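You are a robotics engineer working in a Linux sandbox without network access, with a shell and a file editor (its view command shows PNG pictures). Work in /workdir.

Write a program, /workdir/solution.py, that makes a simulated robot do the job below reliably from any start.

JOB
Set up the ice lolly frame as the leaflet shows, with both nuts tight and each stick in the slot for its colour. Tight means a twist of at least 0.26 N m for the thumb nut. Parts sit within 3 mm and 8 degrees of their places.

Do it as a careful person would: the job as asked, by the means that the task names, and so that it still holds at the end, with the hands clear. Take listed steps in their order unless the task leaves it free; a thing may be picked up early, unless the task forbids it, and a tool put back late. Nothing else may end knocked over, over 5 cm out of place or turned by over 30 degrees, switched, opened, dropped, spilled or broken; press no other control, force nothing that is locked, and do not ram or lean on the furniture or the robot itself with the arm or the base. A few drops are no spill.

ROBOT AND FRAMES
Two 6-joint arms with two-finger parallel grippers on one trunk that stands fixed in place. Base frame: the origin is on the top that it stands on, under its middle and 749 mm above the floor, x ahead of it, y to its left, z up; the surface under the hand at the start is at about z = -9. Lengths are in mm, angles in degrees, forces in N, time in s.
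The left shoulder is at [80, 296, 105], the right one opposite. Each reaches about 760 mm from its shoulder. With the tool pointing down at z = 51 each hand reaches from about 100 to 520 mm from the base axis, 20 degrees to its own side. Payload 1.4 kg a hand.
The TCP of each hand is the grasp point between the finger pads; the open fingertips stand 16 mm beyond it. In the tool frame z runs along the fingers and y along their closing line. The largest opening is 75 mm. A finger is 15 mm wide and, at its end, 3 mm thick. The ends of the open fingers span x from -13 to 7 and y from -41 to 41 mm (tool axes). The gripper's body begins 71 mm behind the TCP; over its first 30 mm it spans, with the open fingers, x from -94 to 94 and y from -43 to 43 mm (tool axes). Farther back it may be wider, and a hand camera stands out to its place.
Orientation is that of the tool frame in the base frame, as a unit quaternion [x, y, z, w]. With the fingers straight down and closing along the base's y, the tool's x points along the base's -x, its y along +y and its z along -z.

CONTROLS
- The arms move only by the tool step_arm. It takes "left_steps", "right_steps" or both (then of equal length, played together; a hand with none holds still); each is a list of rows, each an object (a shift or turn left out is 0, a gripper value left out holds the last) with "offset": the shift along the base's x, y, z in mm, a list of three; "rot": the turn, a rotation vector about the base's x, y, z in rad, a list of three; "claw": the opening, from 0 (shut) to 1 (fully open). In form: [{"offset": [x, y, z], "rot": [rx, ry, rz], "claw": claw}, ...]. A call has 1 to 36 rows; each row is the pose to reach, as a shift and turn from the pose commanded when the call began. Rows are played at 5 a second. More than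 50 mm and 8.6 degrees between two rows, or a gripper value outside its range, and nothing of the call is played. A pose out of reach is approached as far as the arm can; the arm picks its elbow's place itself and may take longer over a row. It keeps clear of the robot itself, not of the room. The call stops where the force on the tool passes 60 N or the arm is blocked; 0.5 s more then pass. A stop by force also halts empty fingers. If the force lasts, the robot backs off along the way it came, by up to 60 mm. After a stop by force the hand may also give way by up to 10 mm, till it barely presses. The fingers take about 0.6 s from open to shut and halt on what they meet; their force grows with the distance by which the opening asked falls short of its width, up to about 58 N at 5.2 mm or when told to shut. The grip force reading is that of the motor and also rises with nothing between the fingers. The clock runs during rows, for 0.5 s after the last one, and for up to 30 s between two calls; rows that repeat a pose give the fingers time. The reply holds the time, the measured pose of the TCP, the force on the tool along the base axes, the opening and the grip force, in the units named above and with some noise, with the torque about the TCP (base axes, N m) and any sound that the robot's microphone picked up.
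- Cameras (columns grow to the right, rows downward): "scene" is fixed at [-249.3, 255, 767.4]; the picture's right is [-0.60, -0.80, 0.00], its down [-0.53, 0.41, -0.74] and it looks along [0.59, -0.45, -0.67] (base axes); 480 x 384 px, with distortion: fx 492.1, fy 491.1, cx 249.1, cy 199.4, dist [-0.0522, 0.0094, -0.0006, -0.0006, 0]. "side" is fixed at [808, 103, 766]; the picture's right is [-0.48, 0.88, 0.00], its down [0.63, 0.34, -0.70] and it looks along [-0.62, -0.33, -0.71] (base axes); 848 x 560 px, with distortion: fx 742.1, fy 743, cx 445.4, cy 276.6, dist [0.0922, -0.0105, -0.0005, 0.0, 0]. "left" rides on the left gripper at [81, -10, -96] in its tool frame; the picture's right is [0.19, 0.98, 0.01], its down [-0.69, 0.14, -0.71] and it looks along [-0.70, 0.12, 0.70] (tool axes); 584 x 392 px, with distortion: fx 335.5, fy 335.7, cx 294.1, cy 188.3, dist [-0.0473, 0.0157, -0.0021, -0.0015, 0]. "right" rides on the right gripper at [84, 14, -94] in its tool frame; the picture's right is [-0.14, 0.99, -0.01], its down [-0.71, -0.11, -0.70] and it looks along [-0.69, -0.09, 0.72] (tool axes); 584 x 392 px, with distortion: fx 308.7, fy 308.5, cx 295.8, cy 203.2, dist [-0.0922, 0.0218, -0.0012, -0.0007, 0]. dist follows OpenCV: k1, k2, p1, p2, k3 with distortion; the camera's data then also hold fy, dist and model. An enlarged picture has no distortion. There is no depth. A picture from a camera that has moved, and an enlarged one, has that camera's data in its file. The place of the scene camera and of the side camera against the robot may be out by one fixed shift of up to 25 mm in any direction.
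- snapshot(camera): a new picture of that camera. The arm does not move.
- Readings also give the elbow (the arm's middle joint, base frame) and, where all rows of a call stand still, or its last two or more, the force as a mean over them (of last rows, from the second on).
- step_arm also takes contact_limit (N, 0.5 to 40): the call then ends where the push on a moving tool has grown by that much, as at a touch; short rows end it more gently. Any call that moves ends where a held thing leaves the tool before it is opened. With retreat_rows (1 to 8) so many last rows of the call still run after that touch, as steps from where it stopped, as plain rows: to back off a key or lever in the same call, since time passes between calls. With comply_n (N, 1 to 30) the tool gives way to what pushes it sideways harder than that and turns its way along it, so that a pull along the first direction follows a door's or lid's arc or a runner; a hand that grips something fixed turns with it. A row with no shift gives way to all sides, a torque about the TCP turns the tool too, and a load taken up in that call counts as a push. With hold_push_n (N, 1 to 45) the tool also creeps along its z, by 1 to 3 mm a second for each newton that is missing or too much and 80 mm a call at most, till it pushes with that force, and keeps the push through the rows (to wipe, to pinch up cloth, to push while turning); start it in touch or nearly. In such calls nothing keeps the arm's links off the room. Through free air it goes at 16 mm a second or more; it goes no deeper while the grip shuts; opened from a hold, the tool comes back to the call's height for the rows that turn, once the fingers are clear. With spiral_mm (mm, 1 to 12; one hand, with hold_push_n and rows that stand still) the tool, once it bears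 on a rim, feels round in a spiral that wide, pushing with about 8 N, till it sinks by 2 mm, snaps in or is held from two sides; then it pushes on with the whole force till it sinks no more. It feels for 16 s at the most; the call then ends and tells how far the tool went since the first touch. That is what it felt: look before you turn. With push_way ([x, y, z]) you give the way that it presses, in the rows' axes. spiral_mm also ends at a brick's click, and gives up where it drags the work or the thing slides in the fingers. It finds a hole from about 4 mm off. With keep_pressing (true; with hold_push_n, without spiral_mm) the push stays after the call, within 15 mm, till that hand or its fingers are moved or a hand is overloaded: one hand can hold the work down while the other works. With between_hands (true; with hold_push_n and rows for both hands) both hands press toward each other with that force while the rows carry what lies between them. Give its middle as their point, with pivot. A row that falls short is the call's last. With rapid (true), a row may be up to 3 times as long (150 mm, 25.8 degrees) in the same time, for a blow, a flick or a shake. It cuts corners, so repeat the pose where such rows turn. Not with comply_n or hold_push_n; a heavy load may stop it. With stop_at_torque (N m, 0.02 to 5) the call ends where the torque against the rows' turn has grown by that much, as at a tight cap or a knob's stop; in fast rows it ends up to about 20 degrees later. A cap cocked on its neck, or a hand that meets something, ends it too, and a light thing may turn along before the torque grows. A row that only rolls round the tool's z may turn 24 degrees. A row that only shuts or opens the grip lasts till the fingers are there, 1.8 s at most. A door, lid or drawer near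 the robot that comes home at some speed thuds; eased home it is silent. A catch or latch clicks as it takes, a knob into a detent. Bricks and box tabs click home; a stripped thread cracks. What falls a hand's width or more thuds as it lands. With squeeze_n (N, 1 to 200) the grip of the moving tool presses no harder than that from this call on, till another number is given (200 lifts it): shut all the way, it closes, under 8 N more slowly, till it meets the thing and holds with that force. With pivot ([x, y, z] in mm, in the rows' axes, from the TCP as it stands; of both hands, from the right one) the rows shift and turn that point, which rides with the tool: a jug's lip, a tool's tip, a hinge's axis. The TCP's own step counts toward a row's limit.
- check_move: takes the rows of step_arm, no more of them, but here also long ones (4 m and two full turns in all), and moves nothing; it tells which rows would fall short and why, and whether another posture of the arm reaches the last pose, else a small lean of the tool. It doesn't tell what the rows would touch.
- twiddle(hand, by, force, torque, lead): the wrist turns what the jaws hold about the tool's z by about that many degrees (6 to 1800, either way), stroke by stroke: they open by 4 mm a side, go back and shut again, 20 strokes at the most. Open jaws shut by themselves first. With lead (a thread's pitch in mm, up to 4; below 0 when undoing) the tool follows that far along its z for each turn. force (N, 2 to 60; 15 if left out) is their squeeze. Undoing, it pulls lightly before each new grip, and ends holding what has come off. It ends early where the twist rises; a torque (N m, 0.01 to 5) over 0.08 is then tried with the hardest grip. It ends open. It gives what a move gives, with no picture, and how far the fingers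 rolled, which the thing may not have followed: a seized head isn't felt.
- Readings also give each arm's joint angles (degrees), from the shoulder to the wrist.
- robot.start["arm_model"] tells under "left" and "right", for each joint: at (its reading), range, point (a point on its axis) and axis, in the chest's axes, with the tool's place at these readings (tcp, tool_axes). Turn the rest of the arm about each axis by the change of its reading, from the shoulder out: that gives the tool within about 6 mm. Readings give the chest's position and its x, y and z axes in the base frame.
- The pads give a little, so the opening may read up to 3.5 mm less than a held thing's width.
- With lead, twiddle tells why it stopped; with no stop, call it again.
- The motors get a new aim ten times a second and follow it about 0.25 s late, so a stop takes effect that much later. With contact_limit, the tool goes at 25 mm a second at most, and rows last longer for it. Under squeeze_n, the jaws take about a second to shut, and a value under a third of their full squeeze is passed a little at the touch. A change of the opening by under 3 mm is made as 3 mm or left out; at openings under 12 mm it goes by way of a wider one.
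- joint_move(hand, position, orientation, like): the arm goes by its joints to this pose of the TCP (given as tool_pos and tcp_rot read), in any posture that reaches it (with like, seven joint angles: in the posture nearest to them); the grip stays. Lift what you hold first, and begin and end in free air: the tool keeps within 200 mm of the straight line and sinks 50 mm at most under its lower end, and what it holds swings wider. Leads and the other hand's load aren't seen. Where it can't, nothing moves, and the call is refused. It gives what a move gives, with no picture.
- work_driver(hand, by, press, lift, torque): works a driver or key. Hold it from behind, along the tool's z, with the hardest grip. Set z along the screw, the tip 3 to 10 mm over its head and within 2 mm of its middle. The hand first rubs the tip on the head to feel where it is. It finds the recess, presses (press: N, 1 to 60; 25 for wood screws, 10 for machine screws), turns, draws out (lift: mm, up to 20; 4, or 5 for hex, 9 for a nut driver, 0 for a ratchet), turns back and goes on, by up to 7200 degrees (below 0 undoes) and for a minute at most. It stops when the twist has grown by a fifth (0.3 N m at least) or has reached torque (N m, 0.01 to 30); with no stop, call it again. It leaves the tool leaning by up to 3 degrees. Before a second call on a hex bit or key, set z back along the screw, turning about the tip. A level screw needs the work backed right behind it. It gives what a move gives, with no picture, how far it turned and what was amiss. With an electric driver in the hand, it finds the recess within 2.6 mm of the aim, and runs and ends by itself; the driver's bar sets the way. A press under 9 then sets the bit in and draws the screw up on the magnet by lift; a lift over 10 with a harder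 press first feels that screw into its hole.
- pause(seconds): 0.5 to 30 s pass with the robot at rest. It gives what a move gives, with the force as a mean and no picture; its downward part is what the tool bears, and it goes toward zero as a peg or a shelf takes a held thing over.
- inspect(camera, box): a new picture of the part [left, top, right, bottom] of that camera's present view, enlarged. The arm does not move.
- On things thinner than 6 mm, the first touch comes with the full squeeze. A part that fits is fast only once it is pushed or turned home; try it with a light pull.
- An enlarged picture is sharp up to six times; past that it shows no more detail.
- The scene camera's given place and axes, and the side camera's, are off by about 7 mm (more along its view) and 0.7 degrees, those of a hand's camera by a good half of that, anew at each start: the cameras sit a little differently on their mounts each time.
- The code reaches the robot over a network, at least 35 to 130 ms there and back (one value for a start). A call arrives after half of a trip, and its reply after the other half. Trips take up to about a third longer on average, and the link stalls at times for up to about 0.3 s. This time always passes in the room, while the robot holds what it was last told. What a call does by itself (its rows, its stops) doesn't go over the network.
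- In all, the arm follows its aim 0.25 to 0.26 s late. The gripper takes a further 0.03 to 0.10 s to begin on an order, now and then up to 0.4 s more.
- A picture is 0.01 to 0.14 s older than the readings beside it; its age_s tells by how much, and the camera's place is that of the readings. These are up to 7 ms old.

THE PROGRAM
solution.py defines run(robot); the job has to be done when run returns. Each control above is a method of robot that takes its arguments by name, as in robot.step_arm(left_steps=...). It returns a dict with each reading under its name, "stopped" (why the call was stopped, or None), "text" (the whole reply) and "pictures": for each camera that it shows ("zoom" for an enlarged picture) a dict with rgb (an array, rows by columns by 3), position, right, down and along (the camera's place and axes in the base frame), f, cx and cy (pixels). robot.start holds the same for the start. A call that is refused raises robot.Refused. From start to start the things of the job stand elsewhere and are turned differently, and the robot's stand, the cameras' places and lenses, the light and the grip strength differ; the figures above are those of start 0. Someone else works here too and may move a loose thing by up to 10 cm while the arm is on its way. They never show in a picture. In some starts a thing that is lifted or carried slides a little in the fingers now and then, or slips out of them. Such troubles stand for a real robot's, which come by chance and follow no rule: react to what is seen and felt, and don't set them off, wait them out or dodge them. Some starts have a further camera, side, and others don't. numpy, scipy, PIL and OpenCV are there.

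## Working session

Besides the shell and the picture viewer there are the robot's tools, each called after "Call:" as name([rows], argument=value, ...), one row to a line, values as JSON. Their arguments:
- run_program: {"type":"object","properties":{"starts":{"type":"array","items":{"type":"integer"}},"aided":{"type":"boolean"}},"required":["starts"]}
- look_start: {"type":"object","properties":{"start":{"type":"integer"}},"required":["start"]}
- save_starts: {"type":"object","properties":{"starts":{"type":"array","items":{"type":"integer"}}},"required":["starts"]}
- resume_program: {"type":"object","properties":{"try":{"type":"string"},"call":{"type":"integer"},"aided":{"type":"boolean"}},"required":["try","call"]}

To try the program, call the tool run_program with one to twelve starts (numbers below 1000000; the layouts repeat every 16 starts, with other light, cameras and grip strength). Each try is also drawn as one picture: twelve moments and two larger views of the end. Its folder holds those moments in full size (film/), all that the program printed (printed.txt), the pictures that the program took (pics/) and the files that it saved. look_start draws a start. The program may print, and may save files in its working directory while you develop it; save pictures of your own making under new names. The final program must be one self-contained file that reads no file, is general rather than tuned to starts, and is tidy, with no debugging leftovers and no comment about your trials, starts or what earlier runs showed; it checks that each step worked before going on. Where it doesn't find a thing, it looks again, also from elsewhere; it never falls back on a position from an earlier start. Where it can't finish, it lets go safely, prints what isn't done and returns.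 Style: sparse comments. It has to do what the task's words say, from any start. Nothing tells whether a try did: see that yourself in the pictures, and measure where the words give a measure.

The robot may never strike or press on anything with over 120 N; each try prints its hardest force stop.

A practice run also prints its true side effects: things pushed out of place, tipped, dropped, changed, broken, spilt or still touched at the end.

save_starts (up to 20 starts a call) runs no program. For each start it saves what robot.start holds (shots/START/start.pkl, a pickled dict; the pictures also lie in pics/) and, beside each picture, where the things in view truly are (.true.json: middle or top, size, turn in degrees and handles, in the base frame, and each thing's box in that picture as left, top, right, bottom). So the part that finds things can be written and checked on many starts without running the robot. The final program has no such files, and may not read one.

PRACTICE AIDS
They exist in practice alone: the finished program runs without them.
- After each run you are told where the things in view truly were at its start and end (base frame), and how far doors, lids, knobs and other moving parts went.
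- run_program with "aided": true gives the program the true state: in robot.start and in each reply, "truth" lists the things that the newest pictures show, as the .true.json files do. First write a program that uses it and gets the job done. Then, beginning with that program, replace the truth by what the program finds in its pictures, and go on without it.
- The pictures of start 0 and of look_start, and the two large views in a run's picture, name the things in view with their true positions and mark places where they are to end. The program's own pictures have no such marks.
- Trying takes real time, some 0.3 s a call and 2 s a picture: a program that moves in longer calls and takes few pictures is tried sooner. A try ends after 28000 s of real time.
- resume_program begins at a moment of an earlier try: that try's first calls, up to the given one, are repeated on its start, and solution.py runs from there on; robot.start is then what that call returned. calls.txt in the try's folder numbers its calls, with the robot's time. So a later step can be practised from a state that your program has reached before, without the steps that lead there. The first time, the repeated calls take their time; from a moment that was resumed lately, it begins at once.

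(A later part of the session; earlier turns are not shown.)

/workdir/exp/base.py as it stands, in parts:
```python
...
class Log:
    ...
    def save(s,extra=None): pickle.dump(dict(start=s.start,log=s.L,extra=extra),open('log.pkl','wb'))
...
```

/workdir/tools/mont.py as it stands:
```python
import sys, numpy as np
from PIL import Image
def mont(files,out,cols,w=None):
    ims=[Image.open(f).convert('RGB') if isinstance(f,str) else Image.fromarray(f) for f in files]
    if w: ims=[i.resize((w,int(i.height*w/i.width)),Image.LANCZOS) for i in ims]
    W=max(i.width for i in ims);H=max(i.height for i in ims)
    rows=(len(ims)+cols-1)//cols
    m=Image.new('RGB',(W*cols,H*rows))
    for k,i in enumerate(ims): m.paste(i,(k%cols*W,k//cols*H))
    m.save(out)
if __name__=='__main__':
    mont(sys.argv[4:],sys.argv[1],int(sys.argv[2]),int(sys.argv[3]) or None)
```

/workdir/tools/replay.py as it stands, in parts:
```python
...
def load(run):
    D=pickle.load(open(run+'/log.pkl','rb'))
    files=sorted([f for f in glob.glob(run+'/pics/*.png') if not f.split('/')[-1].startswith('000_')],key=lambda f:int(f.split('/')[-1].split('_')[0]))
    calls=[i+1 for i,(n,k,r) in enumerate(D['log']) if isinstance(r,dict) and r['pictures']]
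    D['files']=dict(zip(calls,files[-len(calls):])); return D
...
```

```bash
cd /workdir && export OMP_NUM_THREADS=1 && cat exp/one.py; ls exp; cat build.py; python3 build.py exp/one.py; cat src/c_vision.py
```

```text
# ---- practice only: stop after the first step
_do1 = Job.do
def _do_one(self, step):
    _do1(self, step)
    del self.todo[1:]
Job.do = _do_one
ba.py
base.py
coverdrop.py
drops.py
e1.py
e2.py
e3.py
edgepose.py
lean.py
moulddrop.py
nut1.py
nut2.py
nut3.py
one.py
platedrop.py
reach.py
skew.py
smalldrop.py
turns.py
views.py
vis.py
import glob, sys, base64
def source(final=False, extra=(), state=None):
    s = "".join(open(f).read() for f in sorted(glob.glob("/workdir/src/*.py")))
    if final:
        return "".join(l for l in s.splitlines(True) if not l.rstrip().endswith("#D"))
    dev = open("/workdir/tools/dev.py").read()
    if state:
        dev = dev.replace("STATE = None  # STATE", "import base64\nSTATE = pickle and [pickle.loads(base64.b64decode(x)) for x in %r]" % [base64.b64encode(open(f, "rb").read()) for f in state])
    return s + "".join(open(f).read() for f in extra) + dev
if __name__ == "__main__":
    st = [a for a in sys.argv[1:] if a.endswith(".pkl")]
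    open("/workdir/solution.py", "w").write(source("final" in sys.argv, [a for a in sys.argv[1:] if a.endswith(".py")], st))


# ---------------------------------------------------------------- vision

class View:
    """A picture of a hand camera, with the state of its arm."""

    def __init__(self, picture, arm):
        self.rgb, self.f, self.centre = picture["rgb"], picture["f"], np.array([picture["cx"], picture["cy"]])
        self.size = np.array(self.rgb.shape[1::-1])
        self.arm, self.play, self.hand = arm, arm.play, hand_solids(arm.width)
        self.q = arm.solve(picture_pose(picture) @ inv(arm.mount), arm.q, arm.chain)[0]
        self.pose = arm.true_chain(self.q, self.play)[0] @ arm.eye()

    def project(self, points):
        local = carry(inv(self.pose), points)
        depth = np.maximum(local[..., 2], 1)
        return local[..., :2] / depth[..., None] * self.f + self.centre, depth

    def inside(self, pixels, border=3):
        return ((pixels > border) & (pixels < self.size - 1 - border)).all(-1)

    def rays(self, pixels):
        return np.c_[(pixels - self.centre) / self.f, np.ones(len(pixels))]

    def on_level(self, pixels, z):
        rays = self.rays(pixels) @ self.pose[:3, :3].T
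        return self.pose[:3, 3] + rays * (z - self.pose[2, 3]) / np.minimum(rays[:, 2:], -0.01)

    def at(self, image, pixels):
        x, y = np.moveaxis(np.clip(pixels + 0.5, 0, self.size - 1).astype(int), -1, 0)
        return image[y, x]

    def behind_hand(self, points):
        eye = self.arm.eye()
        local = carry(eye @ inv(self.pose), points)
        return np.any([solid.hides(eye[:3, 3], local, 1.2 if self.arm.calibrated else 4) for solid in self.hand], 0)

    @cached_property
    def clear(self):
        """Where the picture shows the room and not the hand."""
        grid = np.stack(np.meshgrid(*(np.arange(2, n, 5) for n in self.size)), -1)
        hidden = self.behind_hand(carry(self.pose, 400 * self.rays(grid.reshape(-1, 2))))
        return cv2.resize(np.uint8(hidden.reshape(grid.shape[:2])), tuple(self.size.tolist())) == 0

    @property
    def smooth(self):
        return cv2.GaussianBlur(self.rgb.astype(np.float32), (0, 0), 0.9)

    @cached_property
    def paint(self):
        """For each colour, how clearly each pixel has it."""
        hue, saturation, value = cv2.split(cv2.cvtColor(self.smooth / 255, cv2.COLOR_RGB2HSV))
        strong = np.clip((saturation - 0.35) / 0.2, 0, 1) * (value > 0.1)
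        width = {"red": 18, "yellow": 14, "green": 45, "blue": 30}
        return {name: np.float16(strong * np.clip((width[name] - abs((hue - h + 180) % 360 - 180)) / 6, 0, 1))
                for name, h in HUES.items()}

    @cached_property
    def edge_distance(self):
        """Distance to the nearest edge in quarter pixels, for each of twelve directions."""
        gx, gy = (cv2.Sobel(self.smooth, cv2.CV_32F, i, 1 - i) for i in (1, 0))
        best = (gx ** 2 + gy ** 2).argmax(2)[..., None]
        gx, gy = (np.take_along_axis(g, best, 2)[..., 0] * 8 for g in (gx, gy))
        noise = max(float(np.percentile(np.hypot(gx, gy), 35)), 20)
        edges = cv2.Canny(gx.astype(np.int16), gy.astype(np.int16), 2.2 * noise, 4 * noise, L2gradient=True) > 0
        along = np.degrees(np.arctan2(gy, gx)) + 90
        masks = (np.uint8(~(edges & (abs((along - a + 90) % 180 - 90) < 19))) for a in range(0, 180, 15))
        return np.array([cv2.convertScaleAbs(cv2.distanceTransform(mask, cv2.DIST_L2, 3), alpha=4) for mask in masks])

    def trace(self, edges, moves=np.eye(4)):
        """Pixels, directions and pixels per mm of edge samples."""
        pixels, depth = self.project(carry(moves, edges[:, :3]))
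        along = self.project(carry(moves, edges[:, :3] + 0.1 * edges[:, 3:6]))[0] - pixels
        return pixels, along / (norm(along, axis=-1, keepdims=True) + 1e-9), self.f / depth

    def agreement(self, edges, reach, moves=np.eye(4)):
        pixels, along, zoom = self.trace(edges, moves)
        x, y = np.moveaxis(np.clip(pixels + 0.5, 0, self.size - 1).astype(int), -1, 0)
        distance = self.edge_distance[np.round(heading(along) / 15).astype(int) % 12, y, x] / 4
        return np.where(self.inside(pixels), 1 - np.minimum(distance / np.hypot(reach, (0.45 + edges[:, 6]) * zoom), 1) ** 2, 0.25)

    def match(self, edges, reach):
        """Finds the picture's edge across each sample: the samples found, their pixels, normals and spreads."""
        pixels, along, zoom = self.trace(edges)
        normals, slack = along[:, ::-1] * (-1, 1), edges[:, 6] * zoom
        steps = np.arange(-12, 12.1, 0.5)
        grid = pixels[:, None] + steps[:, None] * normals[:, None]
        image = self.rgb.astype(np.float32)
        profile = sum(cv2.remap(image, np.float32(grid + shift * along[:, None]), None, cv2.INTER_LINEAR,
                                borderMode=cv2.BORDER_REPLICATE) for shift in (-1.2, 0, 1.2)) / 3
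        slope = norm(gaussian_filter1d(profile, 1.5, axis=1, order=1), axis=2)
        before, peak, after = slope[:, :-2], slope[:, 1:-1], slope[:, 2:]
        near = steps[1:-1] / np.hypot(reach, 1.5 * slack)[:, None]
        merit = np.sqrt(peak) * np.exp(-near ** 2) * ((peak > before) & (peak >= after) & (peak > 1.3) & (abs(near) < 1.3))
        found = np.flatnonzero(merit.max(1) > 0)
        best = merit.argmax(1)[found]
        a, b, c = before[found, best], peak[found, best], after[found, best]
        offset = steps[best + 1] + 0.25 * (a - c) / (a - 2 * b + c)
        return found, pixels[found] + offset[:, None] * normals[found], normals[found], np.hypot(0.25, slack[found])

    def residuals(self, points, pixels, normals, spread, reach=0):
        """Robustly weighted misses of matched points, and their slopes against a shift of each point."""
        now, depth = self.project(points)
        miss = ((now - pixels) * normals).sum(1)
        slope = np.c_[self.f * normals, -((now - self.centre) * normals).sum(1)] / depth[:, None] @ self.pose[:3, :3].T
        weight = 0.4 / spread / np.sqrt(1 + miss ** 2 / (spread ** 2 + (reach / 3) ** 2))
        return miss * weight, slope * weight[:, None]


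def about(origin, points, slope):
    """Slopes against a shift and a turn about the origin."""
    return np.c_[slope, np.radians(np.cross(points - origin, slope))]


class World:
    """What stands on the table, and how it is told from pictures."""

    def __init__(self):
        self.things, self.scale = [], 1.0
        self.random = np.random.default_rng(1)

    def all(self, kind):
        return [thing for thing in self.things if thing.kind == kind]

    def size(self, thing):
        return 1.0 if thing.kind == "leaflet" else self.scale

    def placing(self, thing):
        return thing.pose @ np.diag([self.size(thing)] * 3 + [1])

    def corners(self, thing):
        return carry(self.placing(thing), np.vstack([solid.corners for solid in thing.solids]))

    def middle(self, thing):
        return self.corners(thing).mean(0)

    def rests(self, kind):
        return [frame(rest[:3, 3] * (self.scale - 1)) @ rest for rest, _ in RESTS[kind]]

    def level(self, thing):
        """Lays a thing squarely on the table if it nearly lies so; tells whether it does."""
        for rest in self.rests(thing.kind):
            middle, top = self.middle(thing), thing.pose[:3, :3] @ rest[2, :3]
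            turn = np.degrees(np.cross(top, (0, 0, 1)))
            pose = frame(middle, turn) @ frame(-middle) @ thing.pose
            if top[2] > 0 and norm(turn) < (1.5 if thing.kind in PLATES else 3 + lean(rest) / 12) and (pose - rest)[2, 3] < 3.5:
                thing.pose = up((rest - pose)[2, 3]) @ pose
                return True
        return False

    def hidden(self, eye, points, things, grow):
        hidden = np.zeros(len(points), bool)
        for thing in things:
            local = carry(inv(self.placing(thing)), np.vstack([eye, points]))
            for solid in thing.solids:
                hidden |= solid.hides(local[0], local[1:], grow)
        return hidden

    def outline(self, view, thing, alone=False):
        """The edge samples that the view should show of a thing and of what rests on it."""
        parts = [thing] + [t for t in self.things if t.base is thing and not alone]
        return np.vstack([self.own_outline(view, part, self.things) for part in parts])

    def own_outline(self, view, thing, others):
        eye, placing = view.pose[:3, 3], self.placing(thing)
        edges = np.vstack([solid.edges(carry(inv(placing), [eye])[0]) for solid in thing.solids] + thing.marks)
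        edges = np.c_[carry(placing, edges[:, :3]), edges[:, 3:6] @ thing.pose[:3, :3].T, edges[:, 6]]
        edges = edges[view.inside(view.project(edges[:, :3])[0])]
        if len(edges):
            edges = edges[~(view.behind_hand(edges[:, :3]) | self.hidden(eye, edges[:, :3], [thing], -0.1))]
            edges = edges[~self.hidden(eye, edges[:, :3], [other for other in others if other is not thing], 0.8)]
        return edges

    def best_views(self, views, thing, count):
        return sorted(views, key=lambda view: -len(self.outline(view, thing)) / norm((view.pose - thing.pose)[:3, 3]))[:count]

    def quality(self, views, thing):
        """The share of a thing's outline that the views bear out; None if they hardly show its place."""
        marks = np.concatenate([view.agreement(self.outline(view, thing), 2) for view in views])
        return marks.mean() if len(marks) >= 20 else None

    def out_of_step(self, view, thing):
        """Tells whether a plate's end belies its pose, as when each hole has been matched with its neighbour."""
        edges = self.outline(view, thing)
        end = (abs(carry(inv(self.placing(thing)), edges[:, :3])[:, 0]) > 130) & (abs(edges[:, 3:6] @ thing.pose[:3, 0]) < 0.99)
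        return end.sum() > 10 and view.agreement(edges[end], 2).mean() < GLIMPSED

    def search(self, clouds, pivot, root):
        """The motion, about the pivot and within the spread given by root, that best lays samples on edges."""
        clouds = [(view, self.random.permutation(edges)[:max(50, 170 // len(clouds))]) for view, edges in clouds]

        def moves(z):
            return pivot @ twist(z @ root.T) @ inv(pivot)

        def score(z, reach):
            move = moves(z)
            marks = np.concatenate([view.agreement(edges, reach, move) for view, edges in clouds], -1)
            return marks.mean(-1) - 0.003 * (z ** 2).sum(-1)

        drift = 1000 * np.concatenate([view.trace(edges, moves(np.eye(6) / 1000))[0] - view.trace(edges)[0]
                                       for view, edges in clouds], 1)
        ways, gains, _ = np.linalg.svd(drift.reshape(6, -1) / np.sqrt(drift.shape[1]), full_matrices=False)
        reach = 3.0
        while (count := np.maximum(1, 6 * gains / reach).prod()) > 3000:
            reach *= 1.2
        z = np.vstack([np.zeros(6), 1.3 * self.random.normal(size=(int(100 + 2 * count), 6)) * (gains > reach / 6) @ ways.T])
        marks = score(z, 1.5 * reach)
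        marks[0] = 1
        keep = int(np.clip(count / 20, 6, 60))
        while reach > 0.7:
            z = z[np.argsort(-marks)[:keep]]
            steps = self.random.normal(size=(len(z), 36, 6)) * np.minimum(0.4, 0.45 * reach / (gains + 1e-6)) @ ways.T
            steps[:, 0] = 0
            marks = score(z[:, None] + steps, max(2, 1.2 * reach))
            z, marks = z + steps[np.arange(len(z)), marks.argmax(1)], marks.max(1)
            reach, keep = 0.72 * reach, max(4, int(0.7 * keep))
        return moves(z[marks.argmax()])

    def fit(self, views, thing, spread, pivot=None, alone=False):
        """Moves a thing to where the views show it, within the spread of shifts and turns about the pivot."""
        pivot, prior, spread = thing.pose if pivot is None else pivot, thing.pose, np.array(spread, float)
        clouds = [(view, edges) for view in views if len(edges := self.outline(view, thing)) >= 8]
        if not clouds:
            return 0
        thing.pose = self.search(clouds, pivot, np.diag(spread)) @ prior
        axes = np.kron(np.eye(2), pivot[:3, :3])
        for reach in (3.5, 2.5, 1.5):
            matches = []
            for view, _ in clouds:
                if len(edges := self.outline(view, thing, alone)):
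                    found, *seen = view.match(edges, reach)
                    matches.append((view, carry(inv(thing.pose), edges[found, :3]), seen))
            for _ in range(4):
                x = untwist(inv(pivot) @ thing.pose @ inv(prior) @ pivot)
                curve, pull = np.diag(spread ** -2), x / spread ** 2
                for view, local, seen in matches:
                    points = carry(thing.pose, local)
                    miss, slope = view.residuals(points, *seen, reach)
                    slope = about((pivot @ twist(x))[:3, 3], points, slope) @ axes
                    curve, pull = curve + slope.T @ slope, pull + slope.T @ miss
                thing.pose = pivot @ twist(x - np.linalg.solve(curve, pull)) @ inv(pivot) @ prior
        thing.sd = np.sqrt(np.diag(inv(curve)))  #D
        return self.quality(views, thing) or 0

    def fit_around(self, views, thing, spread):
        """Fits about the thing's middle; where its pattern repeats, also at the neighbouring matches."""
        pitch, fits = 100.6 if thing.kind == "leaflet" else 42 * self.scale, []
        steps = (0,) if thing.kind in SMALL else (0, -1, 1, -2, 2)
        for thing.pose in thing.pose @ frame(np.outer(steps, (pitch, 0, 0))):
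            pivot = frame(self.middle(thing), (0, 0, heading(thing.pose[:3, 0])))
            fits.append((self.fit(views, thing, spread, pivot), thing.pose))
        quality, thing.pose = max(fits, key=first)
        return quality

    def tint(self, views, thing):
        """How far the views show a stick's colour where it should be; 1 for other things."""
        if not thing.colour:
            return 1
        spine = carry(self.placing(thing), [(0, 0, z) for z in range(40, 100, 5)])
        return min(1, 0.25 + max(float(view.at(view.paint[thing.colour], view.project(spine)[0]).mean()) for view in views))

    def confirm(self, views, thing):
        """The quality of a small part's pose in views that may disagree a little."""
        pose, marks = thing.pose, []
        for view in views:
            marks.append(self.fit([view], thing, (1.2, 1.2, 1.2, 0.7, 0.7, 0.7), frame(self.middle(thing))))
            thing.pose = pose
        return max(np.mean(marks) - 0.08, self.quality(views, thing) or 0) * self.tint(views, thing)

    def scan(self, view, thing, places, attitudes):
        """Likenesses of a thing that the view's edges suggest within 30 mm of the places, in any of the attitudes."""
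        steps = np.arange(-30, 30, 3)
        moves, found = frame([(x, y, 0) for x in steps for y in steps]), []
        for place in places:
            best = (0, None)
            for pose in frame(place) @ attitudes:
                edges = self.own_outline(view, Thing(thing.kind, pose), [])
                if len(edges) >= 25:
                    marks = view.agreement(self.random.permutation(edges)[:60], 4, moves).mean(1)
                    likeness = Thing(thing.kind, moves[marks.argmax()] @ pose, thing.colour)
                    best = max(best, (marks.max() * self.tint([view], likeness), likeness), key=first)
            if best[0] > 0.45:
                marks = view.agreement(self.own_outline(view, best[1], self.things), 4)
                found.append((marks.sum() / (len(marks) + 20), best[1]))
        return [likeness for mark, likeness in sorted(found, key=first, reverse=True) if mark > 0.3]

    def spots(self, views, kind, colour, grid):
        """Places on the grid where the views show the dark or coloured patch of a small part, best first."""
        total, count = np.zeros(grid.shape[:2]), np.zeros(grid.shape[:2])
        if kind == "stick":
            inner, outer = np.array([(0, 0, z) for z in range(46, 104, 5)]), np.array([(0, 0, z) for z in (24, 112, 118)])
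        else:
            z, r_in, r_out = (77, 9, 16.5) if kind == "mould" else (13, 9, 24)
            inner, outer = ring(0, z, r_in)[::3, :3], ring(0, z, r_out)[::4, :3]
        for view in views:
            near = view.inside(view.project(grid + self.scale * inner[0])[0])
            if not near.any():
                continue
            pixels, depth = view.project(grid[near][:, None] + self.scale * np.vstack([inner, outer]))
            seen = (view.inside(pixels) & view.at(view.clear, pixels) & (depth < 1.9 * view.f)).all(-1)
            values = view.at(view.paint[colour] if colour else view.smooth.max(2), pixels)
            within, around = values[..., :len(inner)], values[..., len(inner):]
            if colour:
                mark = within.mean(-1) - 0.5 * around.mean(-1)
            else:
                mark = 1 - np.percentile(within, 80, axis=-1) / (np.percentile(around, 25, axis=-1) + 1)
            total[near] += seen * np.maximum(mark, 0)
            count[near] += seen
        marks = total / (count + 0.7)
        peaks = (marks == maximum_filter(marks, 9)) & (marks > (0.25 if colour else 0.12))
        return grid[peaks][np.argsort(-marks[peaks])]


class Calibration:
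    """Fits the errors of one arm, the kit's scale and the places of the things to that arm's pictures."""

    def __init__(self, world, arm, anchored):
        self.world, self.arm, self.anchored = world, arm, anchored
        self.views, self.matches, self.jitter = [], [], np.zeros((0, 6))
        self.covariance = np.diag(SPREAD ** 2)
        self.anchors = {thing: thing.pose for thing in world.things}

    def cameras(self, views, jitter):
        """Camera poses, and their shifts and turns (own axes) against the arm's errors and the joints' jitter."""
        q, play = np.array([view.q for view in views]) + jitter, np.array([view.play for view in views])

        def poses(change):
            errors = self.arm.errors + change[6:]
            return self.arm.true_chain(q + change[:6], play, errors)[0] @ self.arm.eye(errors)

        now = poses(np.zeros(6 + SPREAD.size))
        slopes = 1000 * np.stack([untwist(inv(now) @ poses(change)) for change in np.eye(6 + SPREAD.size) / 1000], -1)
        return now, slopes[..., 6:], slopes[..., :6]

    def landmarks(self):
        return [thing for thing in self.world.things if thing.kind != "holder" and not thing.base]

    def measure(self, view, reach):
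        matches = []
        for thing in self.landmarks():
            edges = self.world.outline(view, thing)
            if len(edges) >= 12 and view.agreement(edges, reach + 1).mean() > 0.4:
                found, *seen = view.match(edges, reach)
                matches.append((thing, carry(inv(self.world.placing(thing)), edges[found, :3]), seen))
        return matches

    def add(self, view):
        """Takes a picture in if the known things are found in it."""
        edges = np.vstack([self.world.outline(view, thing) for thing in self.landmarks()])
        if len(edges) < 60:
            return False
        slope, expected = self.cameras([view], 0)[1][0], view.pose
        loose = 3 if len(self.views) < 3 else 0.7
        root = np.linalg.cholesky(slope @ self.covariance @ slope.T + np.diag([loose] * 3 + [loose / 5] * 3) ** 2)
        move = self.world.search([(view, edges)], view.pose, root)
        view.pose = inv(move) @ view.pose
        edges = np.vstack([self.world.outline(view, thing) for thing in self.landmarks()])
        note("calib view", len(self.views), len(edges), view.agreement(edges, 3).mean(), untwist(inv(expected) @ view.pose))  #D
        if len(edges) < 60 or view.agreement(edges, 3).mean() < 0.55:
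            view.pose = expected
            return False
        self.views.append(view)
        self.jitter = np.vstack([self.jitter, np.zeros(6)])
        self.matches.append(self.measure(view, 3))
        self.adjust((300, 30, 3))
        self.matches[-1] = self.measure(view, 2)
        self.adjust((2, 1))
        return True

    def polish(self):
        self.matches = [self.measure(view, 1.8) for view in self.views]
        self.adjust((1, 0, 0))

    def adjust(self, reaches):
        world, things, n = self.world, self.landmarks(), SPREAD.size
        first_view = n + 1 + 3 * len(things)
        spread = np.r_[SPREAD, 1e-5 if self.anchored else 0.05, np.full(3 * len(things), 0.7 if self.anchored else 20),
                       np.full(self.jitter.size, 0.05)]
        for reach in reaches:
            poses, by_error, by_jitter = self.cameras(self.views, self.jitter)
            strayed = [np.r_[(t.pose - self.anchors[t])[:2, 3], untwist(t.pose @ inv(self.anchors[t]))[5]]
                       if self.anchored else np.zeros(3) for t in things]
            curve = np.diag(spread ** -2)
            pull = curve @ np.r_[self.arm.errors, 0 if self.anchored else world.scale - 1, np.ravel(strayed), self.jitter.ravel()]
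            for i, (view, matches) in enumerate(zip(self.views, self.matches)):
                view.pose = poses[i]
                for thing, local, seen in matches:
                    points, origin = carry(world.placing(thing), local), thing.pose[:3, 3]
                    miss, slope = view.residuals(points, *seen, reach)
                    camera = -about(view.pose[:3, 3], points, slope) @ np.kron(np.eye(2), view.pose[:3, :3])
                    growth = (slope * (points - origin)).sum(1) / world.scale * (thing.kind != "leaflet")
                    rows = np.c_[camera @ by_error[i], growth, about(origin, points, slope)[:, (0, 1, 5)], camera @ by_jitter[i]]
                    at = np.r_[:n + 1, n + 1 + 3 * things.index(thing) + np.arange(3), first_view + 6 * i + np.arange(6)]
                    curve[np.ix_(at, at)] += rows.T @ rows
                    pull[at] += rows.T @ miss
            covariance = inv(curve)
            step = -covariance @ pull
            self.covariance = covariance[:n, :n]
            self.arm.errors = self.arm.errors + step[:n]
            world.scale += step[n]
            self.jitter = self.jitter + step[first_view:].reshape(-1, 6)
            for thing, (x, y, yaw) in zip(things, step[n + 1:first_view].reshape(-1, 3)):
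                origin = thing.pose[:3, 3]
                thing.pose = frame(origin + (x, y, 0), (0, 0, yaw)) @ frame(-origin) @ thing.pose
        for view, pose in zip(self.views, self.cameras(self.views, self.jitter)[0]):
            view.pose = pose
```

Call:
run_program(starts=[202], aided=true)

```text
start 202: the program ran to its end; ended at 264 s after 128 calls; force stops 0; side effects: none; picture: runs/045_start202/film.png
truly, at the start (base frame, mm): mould stand middle [331.0, -194.0, 57.0], turned -87.0 degrees; mould rack middle [229.0, -206.0, 3.0], turned -81.0 degrees; slotted cover middle [428.0, -185.0, 3.0], turned -85.0 degrees; lolly mould middle [217.0, 3.0, 37.0], turned -85.0 degrees; green stick middle [308.0, -417.0, 56.0], turned -89.0 degrees; lolly mould middle [130.0, 39.0, 37.0], turned -87.0 degrees; yellow stick middle [378.0, -416.0, 56.0], turned -89.0 degrees; lolly mould middle [285.0, 22.0, 37.0], turned -83.0 degrees; red stick middle [237.0, -419.0, 56.0], turned -89.0 degrees; lolly mould middle [401.0, 129.0, 37.0], turned -105.0 degrees; red stick middle [272.0, -418.0, 56.0], turned -89.0 degrees; lolly mould middle [412.0, 25.0, 37.0], turned -90.0 degrees; yellow stick middle [413.0, -415.0, 56.0], turned -89.0 degrees; lolly mould middle [246.0, 121.0, 37.0], turned -83.0 degrees; green stick middle [343.0, -416.0, 56.0], turned -89.0 degrees; thumb nut middle [239.0, -509.0, 6.0], turned -82.0 degrees
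truly, at the end (base frame, mm): mould stand middle [331.0, -194.0, 57.0], turned -87.0 degrees; mould rack middle [229.0, -206.0, 3.0], turned -81.0 degrees; slotted cover middle [428.0, -185.0, 3.0], turned -85.0 degrees; lolly mould middle [217.0, 3.0, 37.0], turned -85.0 degrees; green stick middle [308.0, -417.0, 56.0], turned -89.0 degrees; lolly mould middle [130.0, 39.0, 37.0], turned -87.0 degrees; yellow stick middle [378.0, -416.0, 56.0], turned -89.0 degrees; lolly mould middle [285.0, 22.0, 37.0], turned -83.0 degrees; red stick middle [237.0, -419.0, 56.0], turned -89.0 degrees; lolly mould middle [401.0, 129.0, 37.0], turned -105.0 degrees; red stick middle [272.0, -418.0, 56.0], turned -89.0 degrees; lolly mould middle [412.0, 25.0, 37.0], turned -90.0 degrees; yellow stick middle [413.0, -415.0, 56.0], turned -89.0 degrees; lolly mould middle [246.0, 121.0, 37.0], turned -83.0 degrees; green stick middle [343.0, -416.0, 56.0], turned -89.0 degrees; thumb nut middle [239.0, -509.0, 6.0], turned -82.0 degrees
Stopped: the leaflet was not found. Not done: rack (1), mould (6), cover (1), nut (2), tightening of the nuts (1), stick (6).
```

```bash
cd /workdir && cut -c1-170 runs/045_start202/notes.txt | sed 's/  */ /g' | head -110; cat tools/show.py; cat tools/dev.py; cat tools/env.py; ls tools
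```

```text
9 blue bar 318.60
9 calib view 0 434 0.94 [ -1.98 -10.2 8.58 -1.74 -0.57 0.03]
11 calib view 1 337 0.95 [ 9.81 -2.41 -5.78 -0.06 0.66 0.99]
13 calib view 2 272 0.97 [ 1.99 -6.06 -3.96 0.12 -0.28 0.02]
15 calib view 3 347 0.95 [ 0.41 -1.03 -0.26 -0.15 -0.63 -0.6 ]
17 calib view 4 241 0.98 [ 0.26 0.05 -0.19 0.02 -0.01 0.23]
19 calib view 5 341 0.97 [-0.5 0.67 -0.06 -0.07 0.12 0.26]
21 calib view 6 426 0.96 [-0.65 1.08 -1.49 0.09 0.19 0.08]
21 large leaflet 0.50 [ 472.83 -199.2 -0. 0. -0. -85.07]
25 calib view 7 187 0.97 [-0.6 -1.84 0.21 -0.24 -0.21 0.13]
25 large leaflet 0.52 [ 471.46 -199.02 -0. 0. -0. -85.04]
27 calib view 8 80 0.99 [ 1.02 -0.99 -0.75 -0.06 0.03 0.17]
27 large leaflet 0.55 [ 469.66 -199.61 0. 0. -0. -84.68]
27 large leaflet 0.56 [ 468.87 -199.64 0. 0. -0. -84.66]
31 calib view 9 240 0.98 [ 0.38 -0.42 -1. -0.16 0.1 -0.09]
31 large leaflet 0.52 [ 469.93 -199.29 0. 0. -0. -84.65]
31 large leaflet 0.55 [ 468.65 -199.22 0. 0. -0. -84.68]
37 calib view 10 314 0.95 [ 0.83 -0.15 0.3 0.11 -0.09 -0.13]
37 large leaflet 0.52 [ 471.11 -198.5 0. 0. -0. -85.3 ]
37 large leaflet 0.55 [ 470.3 -198.5 0. 0. -0. -85.33]
39 calib view 11 102 0.98 [ 0.54 -1.1 -0.92 -0.23 0.12 -0.17]
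39 large leaflet 0.52 [ 469.34 -199.8 0. 0. -0. -84.69]
39 large leaflet 0.55 [ 468.33 -199.84 0. 0. -0. -84.73]
43 calib view 12 221 0.97 [-0.28 -1.3 0.41 -0.01 0.03 0.3 ]
43 TROUBLE the leaflet was not found
45 blue bar 266.96
45 calib view 0 326 0.97 [ -9.06 -12.41 9.72 -1.3 0.42 -0.39]
47 calib view 1 283 0.96 [ 4.93 1.57 -0. 0.35 -0.35 0.68]
49 calib view 2 218 0.97 [-7.39 3.34 0.48 0.17 0.46 0.09]
51 calib view 3 304 0.96 [ 0.13 -0.78 -2.62 0.22 0.34 0. ]
53 calib view 4 252 0.98 [-0.87 0.96 -1.69 0.28 0.15 -0.09]
55 calib view 5 348 0.94 [ 0.55 -1.05 -3.59 0.43 -0.11 0.18]
57 calib view 6 327 0.92 [-2.38 2.09 -1.53 0.13 -0.02 0.09]
57 large leaflet 0.49 [ 465.84 -198.67 -0. 0. 0. -85.12]
63 calib view 7 205 0.97 [-1.36 -1.6 0.76 0.03 0.19 -0.04]
63 large leaflet 0.49 [ 465.48 -196.68 -0. -0. 0. -85.42]
69 calib view 8 230 0.93 [ 0.22 0.39 0.34 -0.18 0.04 -0.03]
69 large leaflet 0.52 [ 467.52 -198.6 -0. 0. 0. -85.18]
69 large leaflet 0.53 [ 466.63 -199.22 -0. 0. 0. -84.62]
75 calib view 9 258 0.98 [-0.86 -0.64 -0.17 0.24 0.01 -0.11]
75 large leaflet 0.52 [ 467.23 -197.81 -0. 0. -0. -85.55]
75 large leaflet 0.54 [ 468.21 -198. -0. 0. -0. -85.63]
81 calib view 10 129 0.98 [-0.32 1.57 -1.18 -0.15 -0.08 -0.29]
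81 large leaflet 0.53 [ 467.29 -197.82 -0. 0. -0. -85.61]
81 large leaflet 0.54 [ 468.31 -198.33 -0. -0. -0. -85.71]
87 calib view 11 243 0.96 [ 0.3 0.71 0.33 0.17 -0.01 -0.02]
87 large leaflet 0.49 [ 466.78 -199.88 -0. 0. 0. -85.19]
89 calib view 12 333 0.96 [ 0.19 0.03 -1.28 0.06 0.05 0.06]
89 TROUBLE the leaflet was not found
91 blue bar 242.85
91 calib view 0 298 0.96 [ 2.43 -13.95 10.48 -1.47 -1.21 -0.68]
93 calib view 1 265 0.97 [-2.51 2.44 5.81 0.4 -0.36 -0.2 ]
95 calib view 2 361 0.97 [-2.55 -2.84 -3.99 -0.42 0.94 -0. ]
97 calib view 3 271 0.94 [ 3.36 0.24 -1.06 0.1 -0.19 0.04]
99 calib view 4 283 0.96 [ 0.25 -0.65 -1.76 -0.18 0.26 0.17]
101 calib view 5 249 0.94 [-1.14 -0.72 -2.35 0.02 0.12 -0.23]
103 calib view 6 174 0.98 [-0.49 -0.04 -0.55 -0.07 0.24 0.07]
103 large leaflet 0.59 [ 468.07 -198.42 -0. 0. 0. -85.15]
103 large leaflet 0.60 [ 468.19 -198.58 -0. 0. 0. -85.13]
105 calib view 7 244 0.98 [ 0.61 1.32 -0.72 0.09 -0. 0.08]
105 large leaflet 0.58 [ 467.16 -198.2 -0. 0. -0. -85.04]
105 large leaflet 0.60 [ 467.41 -199.36 -0. 0. -0. -84.89]
111 calib view 8 109 0.99 [ 1.62 -0.01 -2.9 0.27 -0.45 -0.02]
111 large leaflet 0.63 [ 469.49 -199.11 -0. 0. 0. -85.22]
111 large leaflet 0.64 [ 469.02 -199.01 0. 0. 0. -85.12]
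115 calib view 9 282 0.98 [-1.08 -1.3 -0.81 -0.15 0.04 -0.13]
115 large leaflet 0.65 [ 469.21 -199.07 -0. 0. 0. -85.17]
115 large leaflet 0.65 [ 468.68 -196.86 -0. 0. 0. -85.24]
121 calib view 10 322 0.97 [-1.33 0.41 0.13 -0.18 -0.04 0.06]
121 large leaflet 0.67 [ 470.04 -199.21 -0. 0. 0. -85.2 ]
121 large leaflet 0.68 [ 469.45 -199.03 -0. 0. 0. -85.11]
125 calib view 11 64 0.97 [ 0.41 -0.15 1.3 -0.35 -0.02 0.31]
125 large leaflet 0.62 [ 470.25 -199.01 -0. 0. 0. -85.18]
125 large leaflet 0.63 [ 469.68 -198.88 -0. 0. 0. -85.11]
127 calib view 12 89 0.98 [ 0.51 -0.78 0.48 -0. -0.14 -0.05]
127 TROUBLE the leaflet was not found
127 Traceback (most recent call last):
 File "solution.py", line 2016, in run
 job.prepare()
 ~~~~~~~~~~~^^
 File "solution.py", line 1839, in prepare
 self.arm = self.survey.explore()
 ~~~~~~~~~~~~~~~~~~~^^
 File "solution.py", line 1196, in explore
 leaflet = self.find_large(calibration, "leaflet", rack.pose @ frame((0, 265, 0)))
 File "solution.py", line 1129, in find_large
 raise Trouble(f"the {kind} was not found")
<run_path>.Trouble: the leaflet was not found

128 real 271.59 cpu 45.52
import sys,cv2,numpy as np
from PIL import Image
from replay import load
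from mont import mont
# show.py run:call,call run:call ...   (overlays the last fits on those pictures)
ims=[]
for a in sys.argv[1:]:
    run,calls=a.split(':');D=load('/workdir/runs/'+run)
    for c in calls.split(','):
        raw=c.endswith('r');c=int(c.rstrip('r'));c=max(k for k in D['files'] if k<=c)
        im=np.array(Image.open(D['files'][c]).convert('RGB'));S=[s for s in D['snaps'] if s[0]==c]
        last={}
        for s in S:last[(s[2],tuple(np.round(s[4].mean(0)/40)) if len(s[4]) else 0)]=s
        for s in ([] if raw else last.values()):
            for u,g in zip(s[4],s[5]): cv2.circle(im,(int(u[0]*8),int(u[1]*8)),6,(0,255,0) if g>.5 else (255,0,0),-1,cv2.LINE_AA,3)
        cv2.putText(im,f'{run}:{c}',(4,385),0,.5,(255,255,0));ims.append(im)
mont(ims,'/tmp/a.png',min(3,len(ims)) if len(ims)!=4 else 2)


import pickle, time, traceback, sys
np.set_printoptions(precision=2, suppress=True, linewidth=250)
DEBUG = dict(lines=[], log=[], snaps=[], echo=False)


def note(*a):
    s = "%d " % len(DEBUG["log"]) + " ".join("%.2f" % x if isinstance(x, (float, np.floating)) else str(x) for x in a)
    DEBUG["lines"].append(s)
    if DEBUG["echo"]:
        print(s)


def report():
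    w = DEBUG["world"]
    note("scale", "%.4f" % w.scale, w.scale * 312)
    for t in w.things:
        note("  at", t, untwist(t.pose))
    for a in DEBUG["arms"]:
        note("  cal", a.side, a.errors[:36])


def feel(arm):
    r = arm.reply
    return np.r_[r.get(f"{arm.side}_mean force", r[f"{arm.side}_ft_force"]), r[f"{arm.side}_ft_torque"]]


def truth(thing):
    r = DEBUG["log"][-1][2]
    c = [t for t in r.get("truth", []) if t["name"].endswith(thing.kind)]
    st = [t for t in r.get("truth", []) if t["name"].endswith("stand")]
    if c:
        mid = DEBUG["world"].corners(thing)
        mid = (mid.min(0) + mid.max(0)) / 2
        t = min(c, key=lambda t: norm(t["centre"] - mid))
        note("      TRUE", t["name"], t["centre"], t["yaw"], "tilt", t["tilt"], t["foot_top_z"], "off", (t["centre"] - mid).round(1), "stand", [(t["centre"], t["yaw"]) for t in st])


def checkpoint():
    w, arms = DEBUG["world"], DEBUG["arms"]
    bases = [None] + arms + w.things
    state = dict(scale=w.scale, things=[(t.kind, t.colour, t.seat, bases.index(t.base)) for t in w.things],
                 arms=[{k: getattr(a, k) for k in ("errors", "calibrated", "aim", "play", "q", "mount", "width", "gripped")} for a in arms],
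                 start=dict(next((r for n, k, r in DEBUG["log"][::-1] if n == "step_arm" and isinstance(r, dict)), DEBUG["start"]), arm_model=DEBUG["start"]["arm_model"]),
                 extra={k: v for k, v in vars(w).items() if k in ("clutter", "vacant")}, order=[s.colour for s in DEBUG["job"].todo[-6:]], left=len(DEBUG["job"].todo), bench=DEBUG["job"].bench, arm=arms.index(DEBUG["job"].arm))
    if not DEBUG["echo"]:
        state["call"] = len(DEBUG["log"]) + (STATE["call"] if STATE else 0)
        pickle.dump(state, open("state_%d.pkl" % state["call"], "wb"))
        note("CHECKPOINT", state["call"])


STATE = None  # STATE


def restore():
    if STATE is None:
        return False
    w, arms = DEBUG["world"], DEBUG["arms"]
    w.scale = STATE["scale"]
    vars(w).update(STATE["extra"])
    job = DEBUG["job"]
    job.arm, job.bench = arms[STATE["arm"]], STATE.get("bench", frame((210, -185, 0), (0, 0, -80)))
    job.todo = steps(([None] * 6 + STATE["order"])[-6:])[-STATE.get("left", 20 - STATE.get("done", sum(t[3] > 0 for t in STATE["things"]))):]
    w.things = [Thing(k, seat, c) for k, c, seat, _ in STATE["things"]]
    bases = [None] + arms + w.things
    for t, (*_, b) in zip(w.things, STATE["things"]):
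        t.base = bases[b]
        if t.base in arms:
            t.base.held = t
    if job.todo[0] in TURNS[2:]:
        min(w.all("nut"), key=lambda t: t.seat[0, 3]).stiff = True
    for a, d in zip(arms, STATE["arms"]):
        vars(a).update(d)
        a.width = 0
        DEBUG["mover"].blanks[a] = a.look()
        a.width = d["width"]
    return True


class Logged:
    def __init__(s, robot):
        s.r, s.start, s.Refused = robot, STATE["start"] if STATE else robot.start, robot.Refused
        DEBUG["start"] = s.start

    def __getattr__(s, n):
        def f(**k):
            try:
                r = getattr(s.r, n)(**k)
            except s.Refused as e:
                DEBUG["log"].append((n, k, str(e)))
                note("REFUSED", n, str(e))
                raise
            q = dict(r, pictures={c: {a: b for a, b in p.items() if a != "rgb"} for c, p in r["pictures"].items()})
            DEBUG["log"].append((n, k, q))
            for l in r["text"].split("\n"):
                if any(w in l for w in ("sound", "hear", "thud", "crack", "microphone", "click")):
                    note("SOUND", l[:100])
            return r
        return f


_view_init, _fit = View.__init__, World.fit


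def _init(self, picture, arm):
    _view_init(self, picture, arm)
    self.call = len(DEBUG["log"])


def _fit2(self, views, thing, *a, **k):
    q = _fit(self, views, thing, *a, **k)
    for v in views:
        e = self.outline(v, thing)
        DEBUG["snaps"].append((v.call, len(DEBUG["log"]), str(thing), q, np.float32(v.project(e[:, :3])[0]), np.float16(v.agreement(e, 2))))
    return q


View.__init__, World.fit, _run = _init, _fit2, run


def run(robot):
    global STATE
    if isinstance(STATE, list):
        STATE = min(STATE, key=lambda s: abs(s["start"]["t"] - robot.start["t"]) + norm(np.subtract(s["start"]["right_tool_pos"], robot.start["right_tool_pos"])))
    t0, c0 = time.time(), time.process_time()
    try:
        _run(Logged(robot))
    except Exception:
        note(traceback.format_exc())
        print("EXC", traceback.format_exc().splitlines()[-1][:200])
    finally:
        note("real", time.time() - t0, "cpu", time.process_time() - c0)
        if not DEBUG["echo"]:
            open("notes.txt", "w").write("\n".join(DEBUG["lines"]) + "\n")
            start = dict(robot.start, pictures={c: {a: b for a, b in p.items() if a != "rgb"} for c, p in robot.start["pictures"].items()})
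            pickle.dump(dict(start=start, log=DEBUG["log"], snaps=DEBUG["snaps"]), open("log.pkl", "wb"))
import sys; sys.path.append('/workdir/tools'); sys.path.append('/workdir')
from replay import *
from mont import mont
import build, time
G={'__name__':'sol'}; open('/tmp/env_src.py','w').write(build.source()); exec(compile(build.source(),'/tmp/env_src.py','exec'),G); G['DEBUG']['echo']=True
globals().update({k:v for k,v in G.items() if k!='__name__'})
def setup(run='runs/007_start0'):
    robot=Replay('/workdir/'+run); world, arms = World(), [Arm(robot, side) for side in ("left", "right")]
    return world,arms,Mover(world,arms)
def state(path):
    """A job as it stood at a checkpoint."""
    run=path.rsplit('/',1)[0]; S=pickle.load(open('/workdir/'+path,'rb')); job=Job(Replay('/workdir/'+run)); w,arms=job.world,job.arms
    w.scale=S['scale']; w.things=[Thing(k,seat,c) for k,c,seat,_ in S['things']]; bases=[None]+arms+w.things
    for t,(*_,b) in zip(w.things,S['things']): t.base=bases[b]
    for a,d in zip(arms,S['arms']): vars(a).update(d)
    job.arm,job.bench=arms[S['arm']],S['bench']; job.todo=steps(([None]*6+S['order'])[-6:])[-S['left']:]
    return job
_D={}
def view_at(job,run,call):
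    D=_D.get(run) or _D.setdefault(run,load('/workdir/runs/'+run)); arm=job.arm
    for r in [r for n,k,r in D['log'][:call] if n=='step_arm' and isinstance(r,dict)][-2:]: arm.read(r)
    return View(dict(D['log'][call-1][2]['pictures']['zoom'],rgb=np.array(Image.open(D['files'][call]).convert('RGB'))),arm)
def state_before(run,call):
    return state(f'runs/{run}/state_%d.pkl'%max(s for f in glob.glob(f'/workdir/runs/{run}/state_*.pkl') if (s:=int(f.split('_')[-1][:-4]))<call))
alias.py
calls.py
dev.py
ed.py
env.py
feas.py
free.py
gaps.py
grips.py
holds.py
kp.py
lay.py
lint.py
mc.py
mcl.py
mkstate.py
mont.py
moves.py
n.sh
ql.py
replay.py
rise.py
show.py
st.py
sticks.py
tips.py
tq.py
tt.sh
```

```bash
cd /workdir && export OMP_NUM_THREADS=1 && python3 - <<'E'
import sys; sys.path.append('tools')
from replay import *
D=load('/workdir/runs/045_start202')
import collections
c=collections.OrderedDict()
for s in D['snaps']:
    if s[2]=='leaflet' and s[1]<=43: c.setdefault((s[1],s[0]),[]).append((round(float(s[3]),2),len(s[4]),round(float(np.mean(s[5])),2) if len(s[5]) else 0))
for k,v in c.items(): print(k,max(v))
E
grep -h "large leaflet" runs/04[0-3]*/notes.txt runs/03*/notes.txt | awk '{print $4}' | sort -n | uniq -c | tr '\n' ';'; cat tools/replay.py
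```

```text
(21, 15) (0.5, 279, 0.38)
(21, 11) (0.5, 211, 0.51)
(21, 19) (0.5, 160, 0.62)
(21, 21) (0.5, 145, 0.35)
(21, 17) (0.5, 193, 0.67)
(25, 15) (0.52, 275, 0.42)
(25, 11) (0.52, 209, 0.52)
(25, 19) (0.52, 157, 0.61)
(25, 17) (0.52, 193, 0.67)
(25, 21) (0.52, 143, 0.39)
(27, 15) (0.56, 268, 0.45)
(27, 11) (0.56, 209, 0.53)
(27, 27) (0.56, 211, 0.59)
(27, 19) (0.56, 153, 0.64)
(27, 17) (0.56, 193, 0.67)
(31, 15) (0.55, 268, 0.43)
(31, 31) (0.55, 215, 0.62)
(31, 11) (0.55, 209, 0.53)
(31, 27) (0.55, 211, 0.6)
(31, 19) (0.55, 153, 0.65)
(37, 15) (0.55, 269, 0.44)
(37, 31) (0.55, 213, 0.62)
(37, 11) (0.55, 209, 0.53)
(37, 27) (0.55, 210, 0.57)
(37, 37) (0.55, 170, 0.65)
(39, 15) (0.55, 268, 0.43)
(39, 31) (0.55, 215, 0.62)
(39, 11) (0.55, 209, 0.53)
(39, 27) (0.55, 211, 0.59)
(39, 37) (0.55, 171, 0.64)
      1 0.23;      1 0.26;      1 0.32;      1 0.33;      1 0.39;      1 0.41;      1 0.56;      3 0.57;      1 0.58;      1 0.59;      1 0.60;      2 0.62;      2 0.63;      3 0.64;      2 0.65;      2 0.66;      6 0.67;      5 0.68;      5 0.69;      5 0.70;      2 0.71;      5 0.72;      4 0.73;      2 0.74;      1 0.75;      4 0.76;      4 0.77;      2 0.78;      1 0.79;      5 0.80;      6 0.81;      6 0.82;     10 0.83;     10 0.84;      7 0.85;      7 0.86;      6 0.87;      6 0.88;      3 0.89;import pickle, glob, sys, numpy as np
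from PIL import Image
sys.path.append('/workdir')
class End(BaseException): pass
def load(run):
    D=pickle.load(open(run+'/log.pkl','rb'))
    files=sorted([f for f in glob.glob(run+'/pics/*.png') if not f.split('/')[-1].startswith('000_')],key=lambda f:int(f.split('/')[-1].split('_')[0]))
    calls=[i+1 for i,(n,k,r) in enumerate(D['log']) if isinstance(r,dict) and r['pictures']]
    D['files']=dict(zip(calls,files[-len(calls):])); return D
class Replay:
    class Refused(Exception): pass
    def __init__(s,run,stop=10**9): s.D=load(run); s.start=s.D['start']; s.i=0; s.stop=min(stop,len(s.D['log']))
    def __getattr__(s,n):
        def f(**k):
            if s.i>=s.stop: raise End('end')
            m,a,r=s.D['log'][s.i]; s.i+=1
            if m!=n: raise End(f'diverged at {s.i}: {n} vs {m}')
            if isinstance(r,str): raise s.Refused(r)
            return dict(r,pictures={c:dict(p,rgb=np.array(Image.open(s.D['files'][s.i]).convert('RGB'))) for c,p in r['pictures'].items()})
        return f
def replay(run,stop=10**9,new=False,echo=True,patch=None):
    import build
    src=build.source() if new else open(run+'/solution.py').read()
    st=[l for l in open(run+'/solution.py') if l.startswith('STATE = pickle')]
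    if st: src=src.replace('STATE = None  # STATE','import base64\n'+st[0])
    open('/tmp/replayed.py','w').write(src)
    G={'__name__':'sol'}; exec(compile(src,'/tmp/replayed.py','exec'),G); G['DEBUG']['echo']=True
    if not echo: G['note']=lambda *a:None
    if patch: patch(G)
    try: G['run'](Replay(run,stop))
    except End as e:
        print(e); tb=e.__traceback__; G['frames']={}
        while tb: G['frames'][tb.tb_frame.f_code.co_name]=tb.tb_frame.f_locals; tb=tb.tb_next
    return G
if __name__=='__main__': replay(sys.argv[1],int(sys.argv[2]) if len(sys.argv)>2 else 10**9,'new' in sys.argv)
```

```bash
cd /workdir && export OMP_NUM_THREADS=1 && python3 - <<'E'
import sys; sys.path.append('tools')
from replay import *
from mont import mont
import cv2
D=load('/workdir/runs/045_start202')
ims=[]
for c in (15,31,11,27):
    im=np.array(Image.open(D['files'][c]).convert('RGB'))
    s=max([s for s in D['snaps'] if s[0]==c and s[2]=='leaflet' and s[1]==31],key=lambda s:s[3])
    im=cv2.resize(im,None,fx=1.6,fy=1.6,interpolation=cv2.INTER_CUBIC)
    for u,g in zip((s[4]+.5)*1.6-.5,s[5]): cv2.circle(im,(int(u[0]*8),int(u[1]*8)),10,(0,200,0) if g>.5 else (255,0,0),-1,cv2.LINE_AA,3)
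    ims.append(im)
Image.fromarray(np.vstack([np.hstack(ims[:2]),np.hstack(ims[2:])])).save('/tmp/a.png')
E
```

```text
(no output)
```

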